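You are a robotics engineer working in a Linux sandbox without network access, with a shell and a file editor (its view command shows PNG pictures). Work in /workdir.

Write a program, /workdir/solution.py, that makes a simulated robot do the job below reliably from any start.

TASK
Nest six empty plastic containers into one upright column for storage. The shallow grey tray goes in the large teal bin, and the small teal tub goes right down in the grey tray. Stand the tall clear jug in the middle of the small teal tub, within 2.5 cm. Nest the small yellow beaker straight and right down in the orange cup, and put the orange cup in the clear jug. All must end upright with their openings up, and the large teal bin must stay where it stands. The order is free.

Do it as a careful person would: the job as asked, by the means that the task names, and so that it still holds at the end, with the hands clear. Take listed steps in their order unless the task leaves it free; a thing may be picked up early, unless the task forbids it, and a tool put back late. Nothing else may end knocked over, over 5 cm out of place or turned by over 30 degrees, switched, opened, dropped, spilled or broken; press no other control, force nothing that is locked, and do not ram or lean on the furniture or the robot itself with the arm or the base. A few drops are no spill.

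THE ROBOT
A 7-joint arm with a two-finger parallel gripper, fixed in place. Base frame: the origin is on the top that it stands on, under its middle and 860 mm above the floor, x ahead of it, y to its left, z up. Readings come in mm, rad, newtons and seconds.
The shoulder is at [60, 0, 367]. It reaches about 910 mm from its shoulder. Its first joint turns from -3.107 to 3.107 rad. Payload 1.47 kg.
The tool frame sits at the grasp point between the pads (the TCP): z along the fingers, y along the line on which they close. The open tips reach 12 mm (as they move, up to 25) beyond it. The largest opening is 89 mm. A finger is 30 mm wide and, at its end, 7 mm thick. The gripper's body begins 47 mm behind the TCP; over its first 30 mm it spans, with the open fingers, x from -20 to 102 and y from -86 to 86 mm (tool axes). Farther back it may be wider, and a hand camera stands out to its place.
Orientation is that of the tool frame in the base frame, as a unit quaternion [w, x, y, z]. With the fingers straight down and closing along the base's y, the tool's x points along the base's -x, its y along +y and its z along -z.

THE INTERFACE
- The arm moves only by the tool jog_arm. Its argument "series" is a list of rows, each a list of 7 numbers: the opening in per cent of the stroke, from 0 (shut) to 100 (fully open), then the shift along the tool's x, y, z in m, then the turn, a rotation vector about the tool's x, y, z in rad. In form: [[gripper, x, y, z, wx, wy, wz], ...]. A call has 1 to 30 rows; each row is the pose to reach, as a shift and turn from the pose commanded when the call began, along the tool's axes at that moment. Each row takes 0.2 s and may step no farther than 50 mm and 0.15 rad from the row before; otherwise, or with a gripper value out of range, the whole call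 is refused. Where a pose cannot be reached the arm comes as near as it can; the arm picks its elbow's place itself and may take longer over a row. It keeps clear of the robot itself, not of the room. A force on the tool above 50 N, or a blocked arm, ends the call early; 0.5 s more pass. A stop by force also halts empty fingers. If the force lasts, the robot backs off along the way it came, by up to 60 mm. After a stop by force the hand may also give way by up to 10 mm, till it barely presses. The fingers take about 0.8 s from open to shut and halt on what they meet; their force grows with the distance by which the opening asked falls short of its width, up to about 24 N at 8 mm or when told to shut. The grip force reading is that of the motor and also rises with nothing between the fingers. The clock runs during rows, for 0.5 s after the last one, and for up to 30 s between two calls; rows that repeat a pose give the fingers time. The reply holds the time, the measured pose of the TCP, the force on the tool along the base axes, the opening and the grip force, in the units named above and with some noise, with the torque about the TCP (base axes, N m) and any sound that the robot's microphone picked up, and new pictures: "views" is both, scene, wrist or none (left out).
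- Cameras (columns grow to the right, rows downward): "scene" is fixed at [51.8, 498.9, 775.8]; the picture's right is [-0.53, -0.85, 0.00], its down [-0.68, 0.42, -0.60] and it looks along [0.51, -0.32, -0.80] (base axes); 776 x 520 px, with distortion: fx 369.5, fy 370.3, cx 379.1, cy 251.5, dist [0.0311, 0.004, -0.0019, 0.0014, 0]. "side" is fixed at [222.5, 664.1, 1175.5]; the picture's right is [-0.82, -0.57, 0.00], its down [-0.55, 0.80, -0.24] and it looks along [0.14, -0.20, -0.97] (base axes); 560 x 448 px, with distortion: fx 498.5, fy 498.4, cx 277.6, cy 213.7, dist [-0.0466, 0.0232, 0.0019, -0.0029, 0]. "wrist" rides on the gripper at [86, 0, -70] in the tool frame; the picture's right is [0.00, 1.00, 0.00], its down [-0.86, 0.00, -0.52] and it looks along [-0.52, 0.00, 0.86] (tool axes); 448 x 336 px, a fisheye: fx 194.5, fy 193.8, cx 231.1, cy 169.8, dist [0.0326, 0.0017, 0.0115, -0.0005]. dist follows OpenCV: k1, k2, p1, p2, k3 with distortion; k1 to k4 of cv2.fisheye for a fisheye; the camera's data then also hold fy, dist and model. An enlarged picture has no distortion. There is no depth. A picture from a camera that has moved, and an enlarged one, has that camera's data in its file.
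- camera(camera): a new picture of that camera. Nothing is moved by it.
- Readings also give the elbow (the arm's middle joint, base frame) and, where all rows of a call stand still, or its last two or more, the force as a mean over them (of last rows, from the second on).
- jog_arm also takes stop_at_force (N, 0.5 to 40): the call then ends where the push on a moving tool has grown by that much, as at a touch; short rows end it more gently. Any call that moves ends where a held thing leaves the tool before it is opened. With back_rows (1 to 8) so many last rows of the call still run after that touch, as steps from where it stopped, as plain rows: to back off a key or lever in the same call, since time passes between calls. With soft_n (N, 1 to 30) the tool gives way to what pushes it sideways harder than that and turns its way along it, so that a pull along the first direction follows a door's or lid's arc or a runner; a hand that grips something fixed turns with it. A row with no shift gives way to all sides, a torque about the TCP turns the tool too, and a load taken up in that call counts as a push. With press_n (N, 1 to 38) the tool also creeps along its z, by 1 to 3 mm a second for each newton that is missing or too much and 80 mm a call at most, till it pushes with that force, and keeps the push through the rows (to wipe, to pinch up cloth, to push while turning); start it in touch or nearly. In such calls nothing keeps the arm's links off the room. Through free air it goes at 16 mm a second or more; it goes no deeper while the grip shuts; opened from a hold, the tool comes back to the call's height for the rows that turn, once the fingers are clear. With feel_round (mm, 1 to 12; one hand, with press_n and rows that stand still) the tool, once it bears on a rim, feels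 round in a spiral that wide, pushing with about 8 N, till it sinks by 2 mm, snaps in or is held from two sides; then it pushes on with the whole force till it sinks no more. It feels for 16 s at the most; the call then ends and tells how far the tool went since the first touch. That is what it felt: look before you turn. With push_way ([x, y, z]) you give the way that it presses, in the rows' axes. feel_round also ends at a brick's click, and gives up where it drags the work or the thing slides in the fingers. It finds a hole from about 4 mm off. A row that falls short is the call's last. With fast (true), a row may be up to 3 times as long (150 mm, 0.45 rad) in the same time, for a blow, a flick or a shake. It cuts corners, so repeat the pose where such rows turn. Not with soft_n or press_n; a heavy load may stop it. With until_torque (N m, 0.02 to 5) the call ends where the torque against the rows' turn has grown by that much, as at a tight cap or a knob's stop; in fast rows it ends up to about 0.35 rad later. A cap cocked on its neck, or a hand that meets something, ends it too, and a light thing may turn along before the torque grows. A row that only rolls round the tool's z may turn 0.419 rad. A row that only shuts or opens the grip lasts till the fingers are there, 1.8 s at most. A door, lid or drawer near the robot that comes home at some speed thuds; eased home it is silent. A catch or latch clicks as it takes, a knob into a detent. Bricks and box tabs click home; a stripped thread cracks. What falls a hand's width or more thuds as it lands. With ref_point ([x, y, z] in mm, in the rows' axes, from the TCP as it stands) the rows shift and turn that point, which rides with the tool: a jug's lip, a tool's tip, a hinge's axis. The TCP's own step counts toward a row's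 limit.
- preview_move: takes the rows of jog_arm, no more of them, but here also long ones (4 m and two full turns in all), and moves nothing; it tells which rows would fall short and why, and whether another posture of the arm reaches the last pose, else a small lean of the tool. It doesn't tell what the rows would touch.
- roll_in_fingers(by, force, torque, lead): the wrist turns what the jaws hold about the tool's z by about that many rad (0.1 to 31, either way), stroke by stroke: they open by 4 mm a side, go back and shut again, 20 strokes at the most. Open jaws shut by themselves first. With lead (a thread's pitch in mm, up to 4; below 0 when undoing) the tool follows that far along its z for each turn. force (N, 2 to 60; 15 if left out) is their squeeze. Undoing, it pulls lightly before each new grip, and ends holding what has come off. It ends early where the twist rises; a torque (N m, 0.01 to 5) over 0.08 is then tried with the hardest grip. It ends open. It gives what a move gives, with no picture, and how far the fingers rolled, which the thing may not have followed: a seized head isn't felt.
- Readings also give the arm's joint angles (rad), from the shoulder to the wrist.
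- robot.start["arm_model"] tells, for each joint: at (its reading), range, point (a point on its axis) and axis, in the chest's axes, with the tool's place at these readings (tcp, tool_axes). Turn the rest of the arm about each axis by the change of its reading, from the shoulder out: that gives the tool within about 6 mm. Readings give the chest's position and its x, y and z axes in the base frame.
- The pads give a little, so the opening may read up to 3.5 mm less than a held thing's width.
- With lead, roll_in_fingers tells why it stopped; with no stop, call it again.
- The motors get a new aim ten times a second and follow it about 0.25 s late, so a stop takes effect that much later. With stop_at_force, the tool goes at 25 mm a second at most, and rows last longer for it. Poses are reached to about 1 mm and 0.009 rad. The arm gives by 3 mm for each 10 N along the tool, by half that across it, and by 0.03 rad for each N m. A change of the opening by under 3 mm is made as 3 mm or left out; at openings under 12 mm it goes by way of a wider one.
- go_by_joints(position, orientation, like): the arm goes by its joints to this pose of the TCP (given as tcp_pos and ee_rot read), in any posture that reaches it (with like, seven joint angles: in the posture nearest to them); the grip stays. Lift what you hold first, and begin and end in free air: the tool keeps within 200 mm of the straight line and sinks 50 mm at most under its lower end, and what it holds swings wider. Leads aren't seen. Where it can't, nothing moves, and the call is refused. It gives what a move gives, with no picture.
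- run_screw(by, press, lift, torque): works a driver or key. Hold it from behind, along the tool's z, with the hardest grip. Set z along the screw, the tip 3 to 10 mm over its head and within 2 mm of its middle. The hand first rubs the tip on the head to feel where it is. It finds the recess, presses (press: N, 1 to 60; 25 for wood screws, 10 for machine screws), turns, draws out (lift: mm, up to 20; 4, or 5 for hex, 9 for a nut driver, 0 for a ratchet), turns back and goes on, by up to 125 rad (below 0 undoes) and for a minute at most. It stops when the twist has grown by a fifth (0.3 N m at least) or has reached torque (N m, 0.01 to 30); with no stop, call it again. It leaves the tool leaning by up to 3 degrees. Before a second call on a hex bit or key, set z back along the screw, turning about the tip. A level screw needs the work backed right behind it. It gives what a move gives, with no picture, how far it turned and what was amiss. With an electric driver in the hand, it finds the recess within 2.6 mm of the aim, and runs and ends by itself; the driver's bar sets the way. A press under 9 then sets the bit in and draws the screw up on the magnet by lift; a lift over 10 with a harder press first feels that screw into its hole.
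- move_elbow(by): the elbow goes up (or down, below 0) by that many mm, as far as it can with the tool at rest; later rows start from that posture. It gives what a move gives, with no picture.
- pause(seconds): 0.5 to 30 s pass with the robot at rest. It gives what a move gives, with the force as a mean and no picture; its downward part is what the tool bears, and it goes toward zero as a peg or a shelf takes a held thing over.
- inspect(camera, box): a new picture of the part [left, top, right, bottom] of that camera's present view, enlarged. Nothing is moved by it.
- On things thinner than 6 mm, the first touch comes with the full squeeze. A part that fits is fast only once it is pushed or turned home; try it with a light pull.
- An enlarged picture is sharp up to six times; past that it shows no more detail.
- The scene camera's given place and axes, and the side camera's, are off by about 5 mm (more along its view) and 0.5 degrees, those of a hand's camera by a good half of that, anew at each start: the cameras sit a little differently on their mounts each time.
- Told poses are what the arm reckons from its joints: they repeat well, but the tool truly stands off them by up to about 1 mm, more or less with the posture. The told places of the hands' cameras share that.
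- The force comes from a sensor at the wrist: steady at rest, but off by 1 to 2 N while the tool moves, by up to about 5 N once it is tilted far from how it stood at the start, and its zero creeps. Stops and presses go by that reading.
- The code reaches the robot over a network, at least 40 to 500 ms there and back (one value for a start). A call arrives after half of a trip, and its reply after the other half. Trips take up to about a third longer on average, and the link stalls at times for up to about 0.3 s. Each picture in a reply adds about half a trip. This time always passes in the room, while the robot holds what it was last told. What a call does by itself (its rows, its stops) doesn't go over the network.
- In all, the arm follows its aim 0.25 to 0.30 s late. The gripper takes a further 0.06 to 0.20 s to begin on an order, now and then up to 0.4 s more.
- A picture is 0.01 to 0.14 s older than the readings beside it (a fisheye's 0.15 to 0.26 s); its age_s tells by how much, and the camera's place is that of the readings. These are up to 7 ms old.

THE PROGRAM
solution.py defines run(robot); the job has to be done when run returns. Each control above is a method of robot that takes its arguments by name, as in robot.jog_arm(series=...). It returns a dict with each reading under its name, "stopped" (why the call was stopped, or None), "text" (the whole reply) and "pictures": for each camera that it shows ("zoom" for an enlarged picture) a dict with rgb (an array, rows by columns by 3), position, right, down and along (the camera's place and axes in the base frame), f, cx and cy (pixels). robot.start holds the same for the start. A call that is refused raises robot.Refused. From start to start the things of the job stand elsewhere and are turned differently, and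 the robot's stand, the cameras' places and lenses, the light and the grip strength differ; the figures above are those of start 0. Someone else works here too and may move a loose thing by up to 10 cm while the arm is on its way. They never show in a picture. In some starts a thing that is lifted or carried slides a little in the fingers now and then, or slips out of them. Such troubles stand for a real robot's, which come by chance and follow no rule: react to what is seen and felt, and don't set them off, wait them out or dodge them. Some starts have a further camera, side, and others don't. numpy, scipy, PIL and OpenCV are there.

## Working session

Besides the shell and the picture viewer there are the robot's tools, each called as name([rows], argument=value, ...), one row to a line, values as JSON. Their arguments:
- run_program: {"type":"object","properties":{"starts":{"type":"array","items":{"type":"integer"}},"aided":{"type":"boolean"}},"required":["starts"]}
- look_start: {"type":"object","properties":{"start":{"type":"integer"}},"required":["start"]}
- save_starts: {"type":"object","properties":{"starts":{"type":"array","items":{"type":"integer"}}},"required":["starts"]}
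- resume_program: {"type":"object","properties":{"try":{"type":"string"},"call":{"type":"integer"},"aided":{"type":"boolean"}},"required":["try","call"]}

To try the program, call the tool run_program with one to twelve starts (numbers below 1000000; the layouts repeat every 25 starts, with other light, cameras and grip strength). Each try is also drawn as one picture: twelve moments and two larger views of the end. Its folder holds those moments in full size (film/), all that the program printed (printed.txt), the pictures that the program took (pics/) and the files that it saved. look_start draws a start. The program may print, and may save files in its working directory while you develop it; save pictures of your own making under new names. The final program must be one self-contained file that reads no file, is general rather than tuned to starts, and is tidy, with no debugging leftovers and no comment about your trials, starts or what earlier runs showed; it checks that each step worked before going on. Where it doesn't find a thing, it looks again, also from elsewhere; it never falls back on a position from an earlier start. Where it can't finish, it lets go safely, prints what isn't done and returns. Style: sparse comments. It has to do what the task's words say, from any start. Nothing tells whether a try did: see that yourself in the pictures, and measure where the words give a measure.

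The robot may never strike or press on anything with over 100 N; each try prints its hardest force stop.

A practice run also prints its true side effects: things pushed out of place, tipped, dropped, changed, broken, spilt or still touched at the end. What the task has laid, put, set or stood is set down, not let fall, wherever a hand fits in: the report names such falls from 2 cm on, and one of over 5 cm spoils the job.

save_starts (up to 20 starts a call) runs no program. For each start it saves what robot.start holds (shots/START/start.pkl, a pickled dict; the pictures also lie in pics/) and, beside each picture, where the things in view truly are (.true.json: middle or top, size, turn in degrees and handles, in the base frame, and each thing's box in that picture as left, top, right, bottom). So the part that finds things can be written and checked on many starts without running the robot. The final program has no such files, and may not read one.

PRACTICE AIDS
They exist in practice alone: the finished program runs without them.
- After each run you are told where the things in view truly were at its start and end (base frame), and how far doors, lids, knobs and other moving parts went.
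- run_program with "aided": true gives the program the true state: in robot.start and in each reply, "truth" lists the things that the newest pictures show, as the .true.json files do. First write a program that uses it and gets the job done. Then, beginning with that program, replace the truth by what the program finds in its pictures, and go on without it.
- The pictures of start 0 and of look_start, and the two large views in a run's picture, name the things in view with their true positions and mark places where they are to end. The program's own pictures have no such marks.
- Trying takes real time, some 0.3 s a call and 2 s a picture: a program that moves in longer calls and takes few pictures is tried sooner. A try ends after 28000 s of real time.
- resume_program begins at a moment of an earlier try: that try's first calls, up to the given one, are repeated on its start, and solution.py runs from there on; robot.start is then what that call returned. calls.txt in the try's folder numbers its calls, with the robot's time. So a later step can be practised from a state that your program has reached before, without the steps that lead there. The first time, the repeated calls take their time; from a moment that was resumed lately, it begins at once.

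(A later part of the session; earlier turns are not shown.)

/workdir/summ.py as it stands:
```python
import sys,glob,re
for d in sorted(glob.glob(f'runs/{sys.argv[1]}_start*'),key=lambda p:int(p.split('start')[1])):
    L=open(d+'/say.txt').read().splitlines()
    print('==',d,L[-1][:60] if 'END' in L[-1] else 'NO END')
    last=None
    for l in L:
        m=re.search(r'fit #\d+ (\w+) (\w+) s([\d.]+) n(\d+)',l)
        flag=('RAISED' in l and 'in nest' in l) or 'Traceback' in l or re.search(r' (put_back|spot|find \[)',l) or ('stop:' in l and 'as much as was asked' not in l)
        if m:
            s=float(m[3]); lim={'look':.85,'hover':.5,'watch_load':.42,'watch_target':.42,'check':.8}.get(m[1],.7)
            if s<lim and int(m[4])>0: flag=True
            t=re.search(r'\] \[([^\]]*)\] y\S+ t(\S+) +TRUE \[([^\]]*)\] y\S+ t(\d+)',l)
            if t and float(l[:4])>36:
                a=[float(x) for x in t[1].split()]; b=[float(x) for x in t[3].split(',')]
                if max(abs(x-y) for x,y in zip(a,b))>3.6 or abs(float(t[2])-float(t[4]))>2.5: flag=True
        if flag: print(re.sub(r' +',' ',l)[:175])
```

run_program(starts=[0,5,6,10,11,12,14,15], aided=true)

```text
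start 0: the program ran to its end; ended at 268 s after 152 calls; force stops 0; side effects: none; picture: runs/010_start0/film.png
truly, at the start (base frame, mm): lotion tray middle [652.0, 571.0, 20.0], turned 119.0 degrees; room caddy middle [389.0, 672.0, 30.0], turned -135.0 degrees; capsule tub middle [481.0, 424.0, 30.0], turned -135.0 degrees; litre jug middle [315.0, 339.0, 75.0], turned -121.0 degrees; small beaker middle [240.0, 127.0, 35.0], turned -84.0 degrees; measuring cup middle [384.0, 227.0, 40.0], turned -20.0 degrees
truly, at the end (base frame, mm): lotion tray middle [377.0, 654.0, 24.0], turned 45.0 degrees; room caddy middle [389.0, 672.0, 30.0], turned -135.0 degrees; capsule tub middle [376.0, 654.0, 38.0], turned -135.0 degrees; litre jug middle [373.0, 656.0, 87.0], turned -76.0 degrees; small beaker middle [374.0, 655.0, 55.0], turned -49.0 degrees; measuring cup middle [374.0, 655.0, 56.0], turned 45.0 degrees; open wax tin middle [212.0, 537.0, 7.0], turned -135.0 degrees; face cloth middle [78.0, 400.0, 3.0], its own corners [[66.0, 543.0, 3.0], [-62.0, 393.0, 3.0], [88.0, 263.0, 3.0], [216.0, 413.0, 3.0]], 100% lying open; hand towel middle [211.0, 877.0, 3.0], its own corners [[255.0, 1133.0, 3.0], [-31.0, 824.0, 3.0], [165.0, 628.0, 3.0], [451.0, 938.0, 3.0]], 100% lying open; table scale tare button middle [1.0, 614.0, 19.0], slid to -0.0 (shut 0.0, open 2.0)
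truly, parts that move: table scale tare button slides from 0 (shut) to 2 (open) mm: -0 at the start, -0 to -0 on the way, -0 at the end
Trying again: the tub has been moved.

start 5: the program ran to its end; ended at 252 s after 137 calls; force stops 0; side effects: none; picture: runs/010_start5/film.png
truly, at the start (base frame, mm): lotion tray middle [636.0, 594.0, 20.0], turned -135.0 degrees; room caddy middle [465.0, 697.0, 30.0], turned 46.0 degrees; capsule tub middle [506.0, 418.0, 30.0], turned 107.0 degrees; litre jug middle [238.0, 316.0, 75.0], turned -135.0 degrees; small beaker middle [286.0, 190.0, 35.0], turned -24.0 degrees; measuring cup middle [389.0, 262.0, 40.0], turned -135.0 degrees
truly, at the end (base frame, mm): lotion tray middle [428.0, 675.0, 24.0], turned -134.0 degrees; room caddy middle [465.0, 697.0, 30.0], turned 46.0 degrees; capsule tub middle [428.0, 675.0, 38.0], turned 46.0 degrees; litre jug middle [425.0, 675.0, 87.0], turned -110.0 degrees; small beaker middle [427.0, 675.0, 55.0], turned 5.0 degrees; measuring cup middle [426.0, 675.0, 56.0], turned -93.0 degrees; open wax tin middle [212.0, 537.0, 7.0], turned -135.0 degrees; hand towel middle [211.0, 877.0, 3.0], its own corners [[255.0, 1133.0, 3.0], [-31.0, 824.0, 3.0], [165.0, 628.0, 3.0], [451.0, 938.0, 3.0]], 100% lying open
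truly, parts that move: table scale tare button slides from 0 (shut) to 2 (open) mm: -0 at the start, -0 to -0 on the way, -0 at the end

start 6: the program ran to its end; ended at 232 s after 129 calls; force stops 0; side effects: none; picture: runs/010_start6/film.png
truly, at the start (base frame, mm): lotion tray middle [907.0, -74.0, 20.0], turned 81.0 degrees; room caddy middle [764.0, 193.0, 30.0], turned 7.0 degrees; capsule tub middle [591.0, -75.0, 30.0], turned -73.0 degrees; litre jug middle [374.0, 28.0, 75.0], turned 98.0 degrees; small beaker middle [187.0, -28.0, 35.0], turned -16.0 degrees; measuring cup middle [289.0, -100.0, 40.0], turned -178.0 degrees; face cloth middle [288.0, 227.0, 3.0], its own corners [[381.0, 337.0, 3.0], [184.0, 322.0, 3.0], [198.0, 124.0, 3.0], [395.0, 139.0, 3.0]], 100% lying open; open wax tin middle [480.0, 230.0, 7.0], turned 180.0 degrees
truly, at the end (base frame, mm): lotion tray middle [727.0, 176.0, 24.0], turned 7.0 degrees; room caddy middle [764.0, 193.0, 30.0], turned 7.0 degrees; capsule tub middle [728.0, 174.0, 38.0], turned 7.0 degrees; litre jug middle [728.0, 177.0, 87.0], turned 117.0 degrees; small beaker middle [732.0, 174.0, 55.0], turned 19.0 degrees; measuring cup middle [732.0, 174.0, 56.0], turned -123.0 degrees; open wax tin middle [480.0, 230.0, 7.0], turned 180.0 degrees; hand towel middle [719.0, 470.0, 3.0], its own corners [[932.0, 620.0, 3.0], [511.0, 604.0, 3.0], [511.0, 328.0, 3.0], [932.0, 344.0, 3.0]], 100% lying open
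truly, parts that move: table scale tare button slides from 0 (shut) to 2 (open) mm: -0 at the start, -0 to -0 on the way, -0 at the end

start 10: the program ran to its end; ended at 376 s after 174 calls; force stops 0; side effects: none; picture: runs/010_start10/film.png
truly, at the start (base frame, mm): lotion tray middle [898.0, -63.0, 20.0], turned 122.0 degrees; room caddy middle [811.0, 191.0, 30.0], turned -172.0 degrees; capsule tub middle [571.0, -55.0, 30.0], turned -58.0 degrees; litre jug middle [358.0, 43.0, 75.0], turned -127.0 degrees; small beaker middle [219.0, -74.0, 35.0], turned 92.0 degrees; measuring cup middle [395.0, -126.0, 40.0], turned 179.0 degrees
truly, at the end (base frame, mm): lotion tray middle [799.0, 189.0, 24.0], turned -172.0 degrees; room caddy middle [811.0, 191.0, 30.0], turned -172.0 degrees; capsule tub middle [800.0, 190.0, 38.0], turned 8.0 degrees; litre jug middle [801.0, 187.0, 87.0], turned -154.0 degrees; small beaker middle [804.0, 198.0, 55.0], turned 70.0 degrees; measuring cup middle [804.0, 198.0, 56.0], turned 175.0 degrees; open wax tin middle [480.0, 230.0, 7.0], turned 180.0 degrees; hand towel middle [719.0, 470.0, 3.0], its own corners [[932.0, 620.0, 3.0], [511.0, 604.0, 3.0], [511.0, 328.0, 3.0], [932.0, 344.0, 3.0]], 100% lying open
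truly, parts that move: table scale tare button slides from 0 (shut) to 2 (open) mm: -0 at the start, -0 to -0 on the way, -0 at the end
Trying again: there is no way to seat the jug.
Trying again: there is no way to seat the jug.

start 11: the program ran to its end; ended at 255 s after 131 calls; force stops 0; side effects: none; picture: runs/010_start11/film.png
truly, at the start (base frame, mm): lotion tray middle [542.0, -618.0, 20.0], turned 1.0 degrees; room caddy middle [636.0, -354.0, 30.0], turned 135.0 degrees; capsule tub middle [373.0, -441.0, 30.0], turned -54.0 degrees; litre jug middle [402.0, -252.0, 75.0], turned -57.0 degrees; small beaker middle [202.0, -134.0, 35.0], turned 43.0 degrees; measuring cup middle [173.0, -320.0, 40.0], turned 4.0 degrees; face cloth middle [365.0, -43.0, 3.0], its own corners [[508.0, -31.0, 3.0], [358.0, 98.0, 3.0], [228.0, -53.0, 3.0], [378.0, -181.0, 3.0]], 100% lying open; open wax tin middle [502.0, -177.0, 7.0], turned 135.0 degrees
truly, at the end (base frame, mm): lotion tray middle [641.0, -353.0, 24.0], turned -45.0 degrees; room caddy middle [636.0, -354.0, 30.0], turned 135.0 degrees; capsule tub middle [642.0, -351.0, 38.0], turned -45.0 degrees; litre jug middle [641.0, -354.0, 87.0], turned -54.0 degrees; small beaker middle [641.0, -351.0, 55.0], turned 48.0 degrees; measuring cup middle [641.0, -351.0, 56.0], turned 45.0 degrees; open wax tin middle [502.0, -177.0, 7.0], turned 135.0 degrees; hand towel middle [841.0, -175.0, 3.0], its own corners [[1098.0, -220.0, 3.0], [789.0, 66.0, 3.0], [593.0, -129.0, 3.0], [902.0, -416.0, 3.0]], 100% lying open; table scale tare button middle [579.0, 35.0, 19.0], slid to -0.0 (shut 0.0, open 2.0); face cloth middle [365.0, -43.0, 3.0], its own corners [[508.0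, -31.0, 3.0], [358.0, 98.0, 3.0], [228.0, -53.0, 3.0], [378.0, -181.0, 3.0]], 100% lying open
truly, parts that move: table scale tare button slides from 0 (shut) to 2 (open) mm: -0 at the start, -0 to -0 on the way, -0 at the end

start 12: the program ran to its end; ended at 246 s after 131 calls; force stops 0; side effects: none; picture: runs/010_start12/film.png
truly, at the start (base frame, mm): lotion tray middle [916.0, -76.0, 20.0], turned -171.0 degrees; room caddy middle [700.0, 200.0, 30.0], turned 180.0 degrees; capsule tub middle [600.0, -75.0, 30.0], turned 142.0 degrees; litre jug middle [465.0, 97.0, 75.0], turned 2.0 degrees; small beaker middle [273.0, 78.0, 35.0], turned 61.0 degrees; measuring cup middle [401.0, -122.0, 40.0], turned 169.0 degrees; table scale tare button middle [385.0, 434.0, 19.0], slid to -0.0 (shut 0.0, open 2.0); open wax tin middle [480.0, 230.0, 7.0], turned 180.0 degrees; face cloth middle [288.0, 227.0, 3.0], its own corners [[381.0, 337.0, 3.0], [184.0, 322.0, 3.0], [198.0, 124.0, 3.0], [395.0, 139.0, 3.0]], 100% lying open; table scale middle [330.0, 520.0, 9.0], turned 0.0 degrees
truly, at the end (base frame, mm): lotion tray middle [700.0, 204.0, 24.0], turned -180.0 degrees; room caddy middle [700.0, 200.0, 30.0], turned 180.0 degrees; capsule tub middle [700.0, 205.0, 38.0], turned -180.0 degrees; litre jug middle [701.0, 203.0, 87.0], turned 17.0 degrees; small beaker middle [699.0, 215.0, 55.0], turned 64.0 degrees; measuring cup middle [699.0, 215.0, 56.0], turned -150.0 degrees; open wax tin middle [480.0, 230.0, 7.0], turned 180.0 degrees; hand towel middle [719.0, 470.0, 3.0], its own corners [[932.0, 620.0, 3.0], [511.0, 604.0, 3.0], [511.0, 328.0, 3.0], [932.0, 344.0, 3.0]], 100% lying open; table scale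 tare button middle [385.0, 434.0, 19.0], slid to -0.0 (shut 0.0, open 2.0); face cloth middle [288.0, 227.0, 3.0], its own corners [[381.0, 337.0, 3.0], [184.0, 322.0, 3.0], [198.0, 124.0, 3.0], [395.0, 139.0, 3.0]], 100% lying open
truly, parts that move: table scale tare button slides from 0 (shut) to 2 (open) mm: -0 at the start, -0 to -0 on the way, -0 at the end

start 14: the program ran to its end; ended at 132 s after 85 calls; force stops 0; side effects: small beaker tipped; picture: runs/010_start14/film.png
truly, at the start (base frame, mm): lotion tray middle [905.0, -61.0, 20.0], turned -48.0 degrees; room caddy middle [700.0, 200.0, 30.0], turned 180.0 degrees; capsule tub middle [572.0, -86.0, 30.0], turned -87.0 degrees; litre jug middle [420.0, 60.0, 75.0], turned 180.0 degrees; small beaker middle [271.0, 39.0, 35.0], turned -172.0 degrees; measuring cup middle [412.0, -122.0, 40.0], turned -177.0 degrees; open wax tin middle [480.0, 230.0, 7.0], turned 180.0 degrees; face cloth middle [288.0, 227.0, 3.0], its own corners [[381.0, 337.0, 3.0], [184.0, 322.0, 3.0], [198.0, 124.0, 3.0], [395.0, 139.0, 3.0]], 100% lying open; table scale tare button middle [385.0, 434.0, 19.0], slid to -0.0 (shut 0.0, open 2.0)
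truly, at the end (base frame, mm): lotion tray middle [905.0, -61.0, 20.0], turned -48.0 degrees; room caddy middle [700.0, 200.0, 30.0], turned 180.0 degrees; capsule tub middle [572.0, -86.0, 30.0], turned -87.0 degrees; litre jug middle [420.0, 60.0, 75.0], turned 180.0 degrees; small beaker middle [217.0, -6.0, 27.0], turned 137.0 degrees; measuring cup middle [412.0, -122.0, 40.0], turned -177.0 degrees; face cloth middle [288.0, 227.0, 3.0], its own corners [[381.0, 337.0, 3.0], [184.0, 322.0, 3.0], [198.0, 124.0, 3.0], [395.0, 139.0, 3.0]], 100% lying open; duster middle [-52.0, 188.0, 1.0], its own corners [[48.0, 267.0, 1.0], [-127.0, 289.0, 1.0], [-150.0, 112.0, 1.0], [26.0, 91.0, 1.0]], 100% lying open; snap stud middle [129.0, 354.0, 7.0], turned 3.0 degrees
truly, parts that move: table scale tare button slides from 0 (shut) to 2 (open) mm: -0 at the start, -0 to -0 on the way, -0 at the end
Trying again: it slipped out of the fingers.
Stopped: not found upright: beaker.
Not done: the beaker is not seated in the cup.
Not done: the cup is not seated in the jug.
Not done: the tray is not seated in the bin.
Not done: the tub is not seated in the tray.
Not done: the jug is not seated in the tub.

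start 15: the program ran to its end; ended at 243 s after 131 calls; force stops 0; side effects: none; picture: runs/010_start15/film.png
truly, at the start (base frame, mm): lotion tray middle [680.0, 556.0, 20.0], turned -134.0 degrees; room caddy middle [389.0, 672.0, 30.0], turned -135.0 degrees; capsule tub middle [523.0, 407.0, 30.0], turned -135.0 degrees; litre jug middle [290.0, 375.0, 75.0], turned -135.0 degrees; small beaker middle [231.0, 276.0, 35.0], turned -124.0 degrees; measuring cup middle [403.0, 310.0, 40.0], turned -102.0 degrees
truly, at the end (base frame, mm): lotion tray middle [372.0, 635.0, 24.0], turned -135.0 degrees; room caddy middle [389.0, 672.0, 30.0], turned -135.0 degrees; capsule tub middle [374.0, 633.0, 38.0], turned -135.0 degrees; litre jug middle [372.0, 632.0, 87.0], turned -100.0 degrees; small beaker middle [382.0, 636.0, 55.0], turned -141.0 degrees; measuring cup middle [382.0, 636.0, 56.0], turned -50.0 degrees; open wax tin middle [212.0, 537.0, 7.0], turned -135.0 degrees; face cloth middle [78.0, 400.0, 3.0], its own corners [[66.0, 543.0, 3.0], [-62.0, 393.0, 3.0], [88.0, 263.0, 3.0], [217.0, 413.0, 3.0]], 100% lying open; table scale tare button middle [1.0, 614.0, 19.0], slid to -0.0 (shut 0.0, open 2.0)
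truly, parts that move: table scale tare button slides from 0 (shut) to 2 (open) mm: -0 at the start, -0 to -0 on the way, -0 at the end
```

```bash
cd /workdir && ls && ls runs | tail -30 && python3 summ.py 010
```

```text
build.sh
build_aided.sh
colstat.py
dev.py
ex1.py
ex2.py
ex3.py
ex4.py
lib0.py
logs.py
mont.py
mounts.pkl
pics
plantest.py
runs
shots
solution.py
src
start0
summ.py
t_all.py
t_coarse.py
t_coarse2.py
t_fit.py
t_geom.py
t_hand.py
t_mount.py
t_reach.py
tab.py
v
003_start1
004_start1
005_start1
006_start6
007_start1
007_start6
008_start0
008_start10
008_start13
008_start2
008_start3
008_start4
008_start5
008_start7
008_start8
008_start9
009_start1
009_start4
010_start0
010_start10
010_start11
010_start12
010_start14
010_start15
010_start5
010_start6
== runs/010_start0  268 END cpu 16 [] {'bin': '[ 3.883e+02  6.728e+02 -2.000e-0
 40 fit #12 look cup s0.98 n174 [ 0.5 -0.7 -0.1 0. 0. 0. ] [384.4 227.1 45.3] y0 t0.0 TRUE [384.0, 227.0, 40.0] y-20 t0
 172 fit #34 hover tub s0.06 n325 [ 11.3 -18. -0.3 0. -0. -1. ] [501.4 420.6 30. ] y44 t0.0 TRUE [535.0, 453.0, 30.0] y-135 t0
 172 RAISED in nest Trouble('the tub has been moved')
 181 fit #36 look tub s0.02 n390 [ 5.1 -18.4 0.5 -0. -0. -0.1] [497.3 416. 30.8] y45 t0.0 TRUE [535.0, 453.0, 30.0] y-135 t0
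 181 fit #36 look tub s0.02 n390 [ 4.9 -18.1 -0.1 -1.1 -0.7 -0.1] [497.4 415.9 30.2] y45 t0.7 TRUE [535.0, 453.0, 30.0] y-135 t0
 181 find ['tub']
== runs/010_start5  252 END cpu 17 [] {'bin': '[467.7 698.6   2.1] y46 t0.0', '
 42 fit #12 look cup s0.98 n174 [ 2.3 8. 0. 0. 0. -0. ] [391. 265.9 39.9] y-0 t0.0 TRUE [389.0, 262.0, 40.0] y-135 t0
 226 fit #42 watch_load jug s0.63 n163 [-3.7 -0.6 3.5 -1.9 0.7 -0.5] [241.7 313.3 98.3] y-105 t2.1 TRUE [238.0, 313.0, 100.0] y-137 t0
 232 fit #43 watch_load jug s0.63 n163 [-0.8 0.3 0.8 0. 0.3 0. ] [430.5 675.3 158.3] y-90 t0.6 TRUE [426.0, 675.0, 161.0] y-122 t2
 235 fit #44 watch_load jug s0.74 n158 [-0.7 0.6 1.5 0.6 2.3 0.2] [428.7 677.9 157.3] y-74 t2.5 TRUE [424.0, 676.0, 160.0] y-108 t3
 237 fit #45 watch_load jug s0.73 n159 [-0.1 0.2 -0.1 0. -0.4 0. ] [430.5 675.1 158.4] y-74 t0.2 TRUE [426.0, 673.0, 162.0] y-108 t2
== runs/010_start6  231 END cpu 13 [] {'bin': '[765.8 193.2   0.9] y7 t0.0', 't
 29 fit #9 look beaker s0.83 n165 [-8.6 -3.1 -0.6 -0. 0. 0. ] [183.4 -30.1 34.4] y0 t0.0 TRUE [187.0, -28.0, 35.0] y-16 t0
 41 fit #12 look cup s0.98 n174 [-2.9 7.7 0.1 0. 0. -0. ] [287.8 -96.1 39.5] y-0 t0.0 TRUE [289.0, -100.0, 40.0] y-178 t0
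 47 fit #14 look beaker s0.82 n165 [ 3.2 2.4 -0.1 0. 0. -0. ] [186.6 -27.7 34.2] y-0 t0.0 TRUE [187.0, -28.0, 35.0] y-16 t0
 168 fit #33 hover bin s0.26 n192 [-9.5 0.2 -0. 0. 0. -0.1] [756.4 192.3 30.9] y7 t0.0 TRUE [764.0, 193.0, 30.0] y7 t0
== runs/010_start10  376 END cpu 17 [] {'bin': '[8.124e+02 1.914e+02 3.000e-01] 
 40 fit #11 look cup s0.98 n174 [-3.7 4.6 -0.3 -0. 0. 0. ] [ 394.9 -121.7 42. ] y0 t0.0 TRUE [395.0, -126.0, 40.0] y179 t0
 47 fit #12 look cup s0.98 n174 [-0.8 -8.2 -0.3 0. 0. -0. ] [ 394.2 -129.9 41.7] y-0 t0.0 TRUE [395.0, -126.0, 40.0] y179 t0
 209 fit #35 watch_load tub s0.38 n234 [ 0.7 0.2 0.8 -0.2 2.2 -0.1] [799.2 191.1 102.4] y-171 t1.1 TRUE [799.0, 191.0, 104.0] y8 t1
 254 put_back jug
 270 RAISED in nest Trouble('there is no way to seat the jug')
 308 put_back jug
 323 RAISED in nest Trouble('there is no way to seat the jug')
== runs/010_start11  254 END cpu 13 [] {'bin': '[ 640.8 -354.     1.4] y135 t0.0
 136 fit #26 look bin s0.97 n396 [-0. 1.4 -1.4 -0. 0. 0.1] [ 640.8 -354. 31.4] y135 t0.0 TRUE [636.0, -354.0, 30.0] y135 t0
== runs/010_start12  246 END cpu 12 [] {'bin': '[6.997e+02 2.028e+02 6.000e-01] 
 20 fit #5 look tray s0.19 n396 [ 6.3 9.6 -0.7 -0. 0. 3.4] [332.6 516.6 19.3] y90 t0.0 TRUE [916.0, -76.0, 20.0] y-171 t0
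 20 fit #5 look tray s0.20 n396 [ 7. 10. -1.2 -3.1 1.2 3.1] [332.8 517.2 18.8] y89 t1.6 TRUE [916.0, -76.0, 20.0] y-171 t0
 37 fit #10 look beaker s0.97 n150 [-4.7 4.7 2.6 0. -0. 0. ] [274.3 82.7 37.6] y0 t0.0 TRUE [273.0, 78.0, 35.0] y61 t0
 39 fit #11 look cup s0.98 n174 [ 0. 0.3 -0.1 0. 0. 0. ] [ 404.6 -119.1 43.6] y0 t0.0 TRUE [401.0, -122.0, 40.0] y169 t0
 43 fit #12 look cup s0.98 n174 [-6.6 1.4 0. -0. 0. 0. ] [ 398. -117.7 43.6] y0 t0.0 TRUE [401.0, -122.0, 40.0] y169 t0
 50 fit #13 look cup s0.98 n174 [ 5.4 -8. -0.4 0. 0. -0. ] [ 403.4 -125.7 43.1] y-0 t0.0 TRUE [401.0, -122.0, 40.0] y169 t0
 143 fit #28 hover tub s0.40 n117 [-1.1 4.1 0. -0. 0. 0.2] [601.4 -74.5 34.1] y142 t0.0 TRUE [600.0, -75.0, 30.0] y142 t0
== runs/010_start14  132 END cpu 9 [('beaker', 'cup'), ('cup', 'jug'), ('tray', 
 43 fit #12 look cup s0.98 n174 [ 0.3 -2.7 -0.5 0. 0. -0. ] [ 412.1 -123.7 45.5] y-0 t0.0 TRUE [412.0, -122.0, 40.0] y-177 t0
 61 stop: stopped in row 4: the held thing left the tool; the commanded pose is now the measured one [272.1, 39.0, 182.6] [-0.1, 0.2, 0.0] 0.0 
 65 RAISED in nest Dropped('it slipped out of the fingers')
 84 fit #22 look beaker s0.06 n150 [ 0.4 -3.3 3.5 0. -0. -0. ] [273.8 35.9 37.7] y45 t0.0 TRUE [217.0, -6.0, 27.0] y137 t88
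 84 find ['beaker']
 96 fit #27 look beaker s0.20 n159 [ 4.6 6.4 6.3 -0. -0. -0. ] [220.7 -4.2 41.3] y45 t0.0 TRUE [217.0, -6.0, 27.0] y137 t88
 98 fit #28 look beaker s0.15 n150 [-18.3 0.2 2.7 -0. 0. -0. ] [229.9 -12.8 37.7] y45 t0.0 TRUE [217.0, -6.0, 27.0] y137 t88
 100 fit #29 look beaker s0.16 n150 [15.7 8. 4.9 0. -0. -0. ] [230.4 -19.2 39.9] y45 t0.0 TRUE [217.0, -6.0, 27.0] y137 t88
 112 fit #34 look beaker s0.18 n155 [ 6.4 4.6 5.7 -0. -0. 0. ] [220.3 -4.2 40.7] y45 t0.0 TRUE [217.0, -6.0, 27.0] y137 t88
 114 fit #35 look beaker s0.16 n155 [-6.3 -9.3 4.3 -0. -0. -0. ] [218.1 0.9 39.3] y45 t0.0 TRUE [217.0, -6.0, 27.0] y137 t88
 116 fit #36 look beaker s0.16 n150 [17.4 6.2 4.5 0. -0. 0. ] [229.9 -19.3 39.5] y45 t0.0 TRUE [217.0, -6.0, 27.0] y137 t88
 128 fit #41 look beaker s0.16 n150 [ 8.7 4.9 4.2 -0. 0. -0. ] [230.7 -17.4 39.2] y45 t0.0 TRUE [217.0, -6.0, 27.0] y137 t88
 130 fit #42 look beaker s0.05 n150 [-21.7 -12.5 1.3 -0. 0. 0. ] [245.5 -45.2 36.3] y45 t0.0 TRUE [217.0, -6.0, 27.0] y137 t88
 132 fit #43 look beaker s0.06 n160 [-21. 12.6 5.3 -0. -0. 0. ] [183.2 -51. 40.3] y45 t0.0 TRUE [217.0, -6.0, 27.0] y137 t88
== runs/010_start15  243 END cpu 13 [] {'bin': '[3.896e+02 6.703e+02 1.000e-01] 
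 228 fit #42 watch_load jug s0.71 n155 [ 0.3 0.4 0.8 0. -0.2 0. ] [375.6 631.6 157.7] y-90 t0.6 TRUE [372.0, 631.0, 158.0] y-100 t1
```

```bash
cd /workdir && cat src/a_geom.py src/b_plan.py
```

```text
"""Nest six containers: beaker in cup, cup in jug, tray in bin, tub in tray, jug in tub.

Lengths are in mm and poses are 4x4 matrices in the base frame. A container's
frame sits at the middle of its underside, with z towards its opening.
"""
from functools import lru_cache
from itertools import product

import cv2
import numpy as np
from scipy.linalg import eigvalsh
from scipy.ndimage import correlate1d, maximum_filter1d
from scipy.spatial.transform import Rotation

DEG = np.pi / 180
WALL = 3.0
FLOOR = 4.0
TAPER = 3 * DEG
STROKE = 89.0
SHOULDER = np.array([60.0, 0.0, 367.0])
WRIST_RANGE = (152.0, 632.0)
MAX_ROLL = 140 * DEG
PLATE = (np.array([-137.0, -130.0, 0.0]), np.array([142.0, 217.0, 100.0]))
FINGERS_DOWN = np.diag([1.0, -1.0, -1.0, 1.0])


class Trouble(Exception):
    """A step did not go as planned and has to be tried afresh."""


class NoWay(Trouble):
    """No clear pose or route was found."""


class Dropped(Trouble):
    """The held container left the fingers."""


class Lost(Exception):
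    """The job cannot go on."""


# ---------------------------------------------------------------- poses

def shift(x=0.0, y=0.0, z=0.0):
    T = np.eye(4)
    T[:3, 3] = x, y, z
    return T


def turn(x=0.0, y=0.0, z=0.0):
    T = np.eye(4)
    T[:3, :3] = cv2.Rodrigues(np.array([x, y, z], float))[0]
    return T


def inv(T):
    return np.linalg.inv(T)


def apply(T, points):
    return points @ T[:3, :3].T + T[:3, 3]


def rotvec(T):
    return Rotation.from_matrix(T[:3, :3]).as_rotvec()


def wrap(angle):
    return (angle + np.pi) % (2 * np.pi) - np.pi


def unit(v):
    return v / (np.linalg.norm(v, axis=-1, keepdims=True) + 1e-12)


def apart(A, B):
    """Distance and angle between two poses."""
    return np.linalg.norm(A[:3, 3] - B[:3, 3]), np.linalg.norm(rotvec(inv(A) @ B))


def slant(T):
    return np.arccos(np.clip(T[2, 2], -1, 1))


def heading(T):
    """The turn about the vertical that is left when the slant is taken out."""
    return np.arctan2(T[1, 0] - T[0, 1], T[0, 0] + T[1, 1])


def polar(T):
    x, y = T[:2, 3] - SHOULDER[:2]
    return np.hypot(x, y), np.arctan2(y, x)


def roll(tool):
    """How far the hand's camera is turned from pointing away from the base."""
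    return wrap(heading(tool @ FINGERS_DOWN) - polar(tool)[1])


def wrist_distance(tool):
    axis = tool[:3, 2]
    d = tool[:3, 3] - 247 * axis - SHOULDER
    along = d @ axis
    return np.hypot(along, np.linalg.norm(d - along * axis) - 76)


def reachable(tool):
    return WRIST_RANGE[0] <= wrist_distance(tool) <= WRIST_RANGE[1] and abs(roll(tool)) <= MAX_ROLL


# ---------------------------------------------------------------- shapes

class Shape:
    """An open container: a rounded box, or a tapered round one if it has no width."""

    def __init__(self, colour, length, width, height):
        self.colour, self.height = colour, height
        self.round = width is None
        self.half = np.array([length, width or length]) / 2
        self.corner = length / 2 if self.round else 7.0
        self.taper = np.tan(TAPER) if self.round else 0.0
        self.wall = WALL + 0.05 * self.corner if self.round else WALL
        self.span = self.corner if self.round else np.linalg.norm(self.half)
        self.surface = np.vstack([self.ring(z, self.taper * (z - height), 12)[0]
                                  for z in np.linspace(0, height, 2 + height // 30)])

    def ring(self, z, grow=0.0, spacing=4.0):
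        """Points round the outline at height z, and their outward normals."""
        if self.round:
            a = np.linspace(0, 2 * np.pi, int(2 * np.pi * self.corner / spacing), endpoint=False)
            normals = np.stack([np.cos(a), np.sin(a), 0 * a], 1)
            return normals * (self.corner + grow) + [0, 0, z], normals
        points, normals = [], []
        for k in range(4):
            out, along = turn(z=k * np.pi / 2)[:3, :2].T
            reach = self.half[1 - k % 2] - self.corner + min(grow, 0)
            for s in np.linspace(-reach, reach, int(2 * reach / spacing) + 1):
                points.append(out * (self.half[k % 2] + grow) + along * s + [0, 0, z])
                normals.append(out)
        return np.array(points), np.array(normals)

    def outside(self, points):
        """Level distance of points from the outer wall; negative within it."""
        q = np.abs(points[..., :2]) - (self.half - self.corner)
        d = np.linalg.norm(np.maximum(q, 0), axis=-1) + np.minimum(q.max(-1), 0) - self.corner
        return d + self.taper * (self.height - np.clip(points[..., 2], 0, self.height))

    def distance(self, points):
        d, z = self.outside(points), points[..., 2]

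        def slab(side, top):
            up = np.abs(z - top / 2) - top / 2
            return np.hypot(np.maximum(side, 0), np.maximum(up, 0)) + np.minimum(np.maximum(side, up), 0)

        return np.minimum(slab(np.abs(d + self.wall / 2) - self.wall / 2, self.height), slab(d, FLOOR))


SHAPES = {
    "bin": Shape("teal", 300, 200, 60),
    "tray": Shape("grey", 190, 150, 40),
    "tub": Shape("teal", 170, 130, 60),
    "jug": Shape("blue", 110, None, 150),
    "cup": Shape("orange", 70, None, 80),
    "beaker": Shape("yellow", 60, None, 70),
}
STEPS = [("beaker", "cup"), ("cup", "jug"), ("tray", "bin"), ("tub", "tray"), ("jug", "tub")]


def linkage(opening):
    """Angle of a knuckle, and y and z of the joint that carries its finger."""
    angle = np.arcsin((opening / 2 - 9) / 55)
    return angle, 35 + 55 * np.sin(angle), 55 * np.cos(angle) - 90.9


def tip(opening):
    return linkage(opening)[2] + 60.5


@lru_cache(maxsize=None)
def hand_points(opening):
    """Points on the surface of the hand, in the tool frame."""
    def line(a, b, spacing):
        return np.linspace(a, b, int(np.linalg.norm(np.subtract(a, b)) / spacing) + 2)

    angle, y, z = linkage(opening)
    bend = [(35 + 55.5 * np.sin(angle + a), 55.5 * np.cos(angle + a) - 90.9) for a in (0.42, 0.52)]
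    profiles = [((-15, 0, 15), [(y - 26, z + 20), (y - 26, z + 60.5), (y - 19.7, z + 60.5), (y - 19.7, z + 20)]),
                ((-8, 8), [(y - 13.5, z + 50), (y - 13.5, z + 20), (y - 10, z + 18.5), (y + 4, z + 4),
                           *bend, (45, -90)])]
    half = [(x, *p) for xs, corners in profiles for x in xs
            for a, b in zip(corners, corners[1:]) for p in line(a, b, 5)]
    for depth, dx, dy in ((-47, 17, 42), (-55, 20, 49), (-80, 25, 50), (-110, 31, 48), (-150, 38, 38),
                          (-200, 42, 42), (-250, 45, 45)):
        corners = [(-dx, 0), (-dx, dy - 6), (6 - dx, dy), (dx - 6, dy), (dx, dy - 6), (dx, 0)]
        half += [(*p, depth) for a, b in zip(corners, corners[1:]) for p in line(a, b, 15)]
    brackets = [((-52, -80), (-52, -125)), ((-30, -80), (-52, -80)), ((70, -78), (100, -60)),
                ((100, -60), (116, -88)), ((70, -78), (85, -104)), ((85, -95), (35, -130))]
    half += [(p[0], w, p[1]) for a, b in brackets for p in line(a, b, 10) for w in (5, 16)]
    half = np.array(half)
    return np.vstack([half, half * [1, -1, 1]])


def clearance(points, poses):
    """Least distance from the points to the containers and the robot's stand."""
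    low, high = PLATE
    beyond = np.maximum(low - points, points - high)
    least = (np.linalg.norm(np.maximum(beyond, 0), axis=1) + np.minimum(beyond.max(1), 0)).min()
    least = min(least, np.hypot(*(points[:, :2] - SHOULDER[:2]).T).min() - 60)
    for name, T in poses.items():
        shape = SHAPES[name]
        local = (points - T[:3, 3]) @ T[:3, :3]
        local = local[(local[:, 2] < shape.height + 60) & (np.abs(local[:, :2]).max(1) < shape.half[0] + 60)]
        if len(local):
            least = min(least, shape.distance(local).min())
    return min(least, 60.0)


def hand_clearance(tool, opening, poses):
    """Clearance of the hand on its way straight down to this pose."""
    points = apply(tool, hand_points(round(opening)))
    return min(4 * (points[:, 2].min() - 3), clearance(np.vstack([points + [0, 0, h] for h in (0, 12, 30)]), poses))


# ---------------------------------------------------------------- planning

class Grip:
    """A way to take a container: the tool's pose as it shuts, and its pose in the container's frame."""

    def __init__(self, tool, hold, cost):
        self.tool, self.hold, self.cost = tool, hold, cost


# Per container: the opening to approach with, the widths of a good grip, and the opening to let go with.
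JAWS = {
    "beaker": (78, (54, 62), 65),
    "cup": (27, (5, 17), 18),
    "jug": (32, (1.5, 9), 16),
    "tub": (26, (1.5, 5.5), 12),
    "tray": (28, (1.5, 5.5), 12),
}
DEPTH = {"beaker": 10.0, "cup": 14.0, "jug": 32.0, "tub": 20.0, "tray": 27.0}
TILTS = np.array([0, 4, -4, 8, -8, 14, -14, 21, -21, 28, -28, 35, -35]) * DEG
TURNS = np.arange(0, 360, 15) * DEG


def fingers(depth, tilt, width, flip=0):
    """The tool with its tips this far below a rim, tilted about the line on which they close."""
    return shift(z=-depth) @ turn(y=tilt) @ turn(z=flip * np.pi) @ FINGERS_DOWN @ shift(z=-tip(width))


def strain(tool):
    if not reachable(tool):
        return np.inf
    d = wrist_distance(tool)
    return 0.5 * (roll(tool) / (90 * DEG)) ** 2 + (max(0, d - 615) / 17) ** 2 + (max(0, 165 - d) / 20) ** 2


def crowding(gap, wanted):
    return np.inf if gap < 0.3 else 12 * (max(0, wanted - gap) / wanted) ** 2


def grips(name, T):
    shape, depth = SHAPES[name], DEPTH[name]
    if name == "beaker":
        for tilt in TILTS:
            hold = shift(z=shape.height) @ fingers(depth, tilt, 58)
            for yaw in TURNS:
                yield Grip(T @ turn(z=yaw) @ hold, hold, (tilt / (8 * DEG)) ** 2)
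    elif shape.round:
        radius = 28.5 if name == "cup" else shape.corner - 3
        for tilt, flip in product(TILTS, (0, 1)):
            hold = shift(0, -radius, shape.height) @ turn(x=TAPER) @ fingers(depth, tilt, 5, flip)
            for yaw in TURNS:
                yield Grip(T @ turn(z=yaw) @ hold, hold, (tilt / ((5 if name == "cup" else 12) * DEG)) ** 2)
    else:
        # A leaning hand tips the box up on its near edge as it shuts, which adds reach.
        for k, s, flip, tilt, lean in product(range(4), range(-60, 61, 15), (0, 1), np.arange(-42, 43, 7) * DEG,
                                              np.arange(0, 41, 5) * DEG):
            corner = 15 * np.sin(abs(tilt))
            deep = min(depth - corner * (0.3 if name == "tray" else 0.6),
                       shape.height - corner - (4 + (JAWS[name][0] / 2 + 6) * np.sin(lean)) / np.cos(lean))
            if deep < 13 or abs(s) > shape.half[k % 2] - 28:
                continue
            foot = turn(z=k * np.pi / 2) @ shift(s, shape.half[1 - k % 2] - WALL / 2)
            upright = shift(z=shape.height) @ fingers(deep, tilt, WALL, flip)
            tipped = shift(y=(deep / 2 - shape.height) * np.sin(lean)) @ turn(x=-lean)
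            cost = (s / 25) ** 2 + (tilt / (16 * DEG)) ** 2 + (lean / (12 * DEG)) ** 2 + ((depth - deep) / 5) ** 2
            yield Grip(T @ foot @ tipped @ upright, foot @ upright, cost)


def lowest_in_jug(hold):
    """The lowest pose of the held cup in the jug's frame, leaning so that the hand follows it in."""
    points = np.vstack([SHAPES["cup"].surface, apply(hold, hand_points(JAWS["cup"][2]))])
    points = points[points[:, 2] < 200]
    jug, options = SHAPES["jug"], []
    for lean, side in product((8, 10, 12), range(-4, 8)):
        T = shift(0, side, 80) @ turn(x=-lean * DEG) @ shift(z=-40)
        placed, drop = apply(T, points), 0
        while (gap := jug.distance(placed - [0, 0, drop + 1]).min()) > 1.2:
            drop += max(1, int(gap - 1.2))
        options.append((drop, -abs(side - 3), shift(z=-drop) @ T))
    return max(options, key=lambda option: option[:2])[2]


def seats(name, into, hold, poses):
    """Poses in which the held container may be let go, each with a cost."""
    floor = poses[into] @ shift(z=FLOOR)
    if name == "tray":
        for u, v, flip in product(range(-42, 43, 7), (0, 6, -6, 12, -12), (0, np.pi)):
            T = floor @ shift(u, v) @ turn(z=flip)
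            yield T, (u / 40) ** 2 + (v / 9) ** 2 + max(0, polar(T)[0] - 680) / 20
    elif name == "tub":
        for flip in (0, np.pi):
            yield floor @ turn(z=flip), 0.0
    else:
        inner = shift(z=FLOOR)
        if name == "cup":
            inner = lowest_in_jug(hold)
        elif name == "beaker":
            lowest = apply(hold, hand_points(58))[:, 2].min()
            inner = shift(z=max(FLOOR, SHAPES["cup"].height - lowest))
        for yaw in TURNS:
            yield poses[into] @ turn(z=yaw) @ inner, 0.0


def best_seat(name, into, hold, poses, near=None):
    """The cheapest seat, as (cost, pose of the container); near favours a tool pose close to that one."""
    snug = name in ("cup", "beaker")
    others = {n: T for n, T in poses.items() if n != name and not (snug and n == into)}
    ranked = []
    for T, cost in seats(name, into, hold, poses):
        cost += strain(T @ hold) + strain(shift(z=70) @ T @ hold)
        if near is not None:
            cost += 0.3 * (roll(T @ hold) - roll(near)) ** 2
        ranked.append((cost, T))
    best = (np.inf, None)
    for cost, T in sorted(ranked, key=lambda entry: entry[0]):
        if cost >= best[0]:
            break
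        cost += crowding(hand_clearance(T @ hold, JAWS[name][2], others), 14 if snug else 8)
        if cost < best[0]:
            best = (cost, T)
    return best


def best_grip(name, into, poses, failed):
    """The cheapest grip that also lets the container be seated; failed ones are avoided."""
    others = {n: T for n, T in poses.items() if n != name and not holds(name, n, poses)}
    ranked = []
    for grip in grips(name, poses[name]):
        grip.cost += strain(grip.tool)
        if grip.cost < np.inf:
            near = [apart(grip.tool, tool) for tool in failed]
            grip.cost += 6 * sum(d < 25 and angle < 0.4 for d, angle in near)
            ranked.append(grip)
    best, best_cost, seat_costs = None, np.inf, {}
    for grip in sorted(ranked, key=lambda g: g.cost):
        if grip.cost >= best_cost:
            break
        cost = grip.cost + crowding(hand_clearance(grip.tool, JAWS[name][0], others), 14)
        cost += crowding(hand_clearance(grip.tool, JAWS[name][0], {name: poses[name]}), 5)
        if cost >= best_cost:
            continue
        key = grip.hold.round(3).tobytes()
        if key not in seat_costs:
            seat_costs[key] = best_seat(name, into, grip.hold, poses)[0]
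        if cost + seat_costs[key] < best_cost:
            best, best_cost = grip, cost + seat_costs[key]
    return best


def holds(outer, inner, poses):
    """Whether one container stands within another, directly or not."""
    if outer == inner or outer not in poses or inner not in poses:
        return False
    local = (inv(poses[outer]) @ poses[inner])[:3, 3]
    return SHAPES[inner].span < SHAPES[outer].span and SHAPES[outer].outside(local) < -15 and -8 < local[2] < 40


def route(start, start_roll, goal, height):
    """Three legs, up, across and down, that swing round the base at no less than this height."""
    def parts(T, rolled):
        r, azimuth = polar(T)
        level = T @ FINGERS_DOWN
        swing = rotvec(turn(z=-heading(level)) @ level)
        return np.array([r, azimuth, T[2, 3], rolled, swing[0], swing[1]])

    def build(r, azimuth, z, rolled, sx, sy):
        out = np.array([np.cos(azimuth), np.sin(azimuth), 0])
        T = turn(z=azimuth + rolled) @ turn(sx, sy) @ FINGERS_DOWN
        T[:3, 3] = SHOULDER * [1, 1, 0] + r * out + [0, 0, z]
        for _ in range(100):
            d = wrist_distance(T)
            if WRIST_RANGE[0] - 3 <= d <= WRIST_RANGE[1] + 3:
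                break
            T[:3, 3] += out * (2 if d < WRIST_RANGE[0] else -2)
        return T

    a, b = parts(start, start_roll), parts(goal, roll(goal))
    over_a, over_b = a.copy(), b.copy()
    over_a[2], over_b[2] = max(a[2], height), max(b[2], height)
    legs = []
    for p, q in ((a, over_a), (over_a, over_b), (over_b, b)):
        size = np.abs((q - p) * [1, max(p[0], q[0]), 1, 150, 250, 250]).max()
        if size > 0.01:
            legs.append([build(*(p + (q - p) * t)) for t in np.linspace(0, 1, int(size / 20) + 2)[1:]])
    return legs


def safe_route(start, start_roll, goal, points, poses, least_height=0.0):
    """The lowest route on which these points, which ride with the tool, stay clear."""
    def gap(T):
        placed = apply(T, points)
        return min(clearance(placed, poses), placed[:, 2].min() - 5)

    wanted = min(25.0, gap(start) - 2, gap(goal) - 2)
    lowest = max(least_height, min(start[2, 3], goal[2, 3]))
    for height in np.arange(lowest, 480, 15):
        legs = route(start, start_roll, goal, height)
        way = [T for leg in legs for T in leg]
        if all(gap(T) >= (wanted if min(level_gap(T, start), level_gap(T, goal)) < 30 else 25) for T in way):
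            return legs
    raise NoWay("there is no clear way")


def level_gap(A, B):
    return np.linalg.norm((A - B)[:2, 3]) + 100 * apart(A, B)[1]


def viewpoint(name, T, poses, rolled):
    """A tool pose from which the hand's camera sees the container's rim from above, past the fingers."""
    shape = SHAPES[name]
    rim = apply(T, np.array([0, 0, shape.height]))
    out = turn(z=polar(T)[1])
    options = []
    for distance in (max(210, 2.6 * shape.span) + extra for extra in (0, 40, 80, 140)):
        spread = np.arctan(shape.span / distance)
        for tilt, aside in product(np.arange(-30, 46, 5) * DEG, np.arange(4, 37, 4) * DEG):
            tool = out @ turn(y=-tilt) @ turn(z=rolled) @ FINGERS_DOWN
            sight = tool[:3, :3] @ [-np.sin(aside), 0, np.cos(aside)]
            tool[:3, 3] = rim - distance * sight - tool[:3, :3] @ [86, 0, -70]
            cost = (np.arccos(-sight[2]) / (15 * DEG)) ** 2 + distance / 60 + (tilt / (30 * DEG)) ** 2
            cost += (max(0, aside + spread - 38 * DEG) + 3 * max(0, spread - aside - 15 * DEG)) / (4 * DEG)
            options.append((cost + strain(tool), tool))
    for cost, tool in sorted(options, key=lambda option: option[0]):
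        if cost < np.inf and tool[2, 3] > 195 and hand_clearance(tool, STROKE, poses) > 30:
            return tool
    raise NoWay(f"the {name} cannot be viewed")
```

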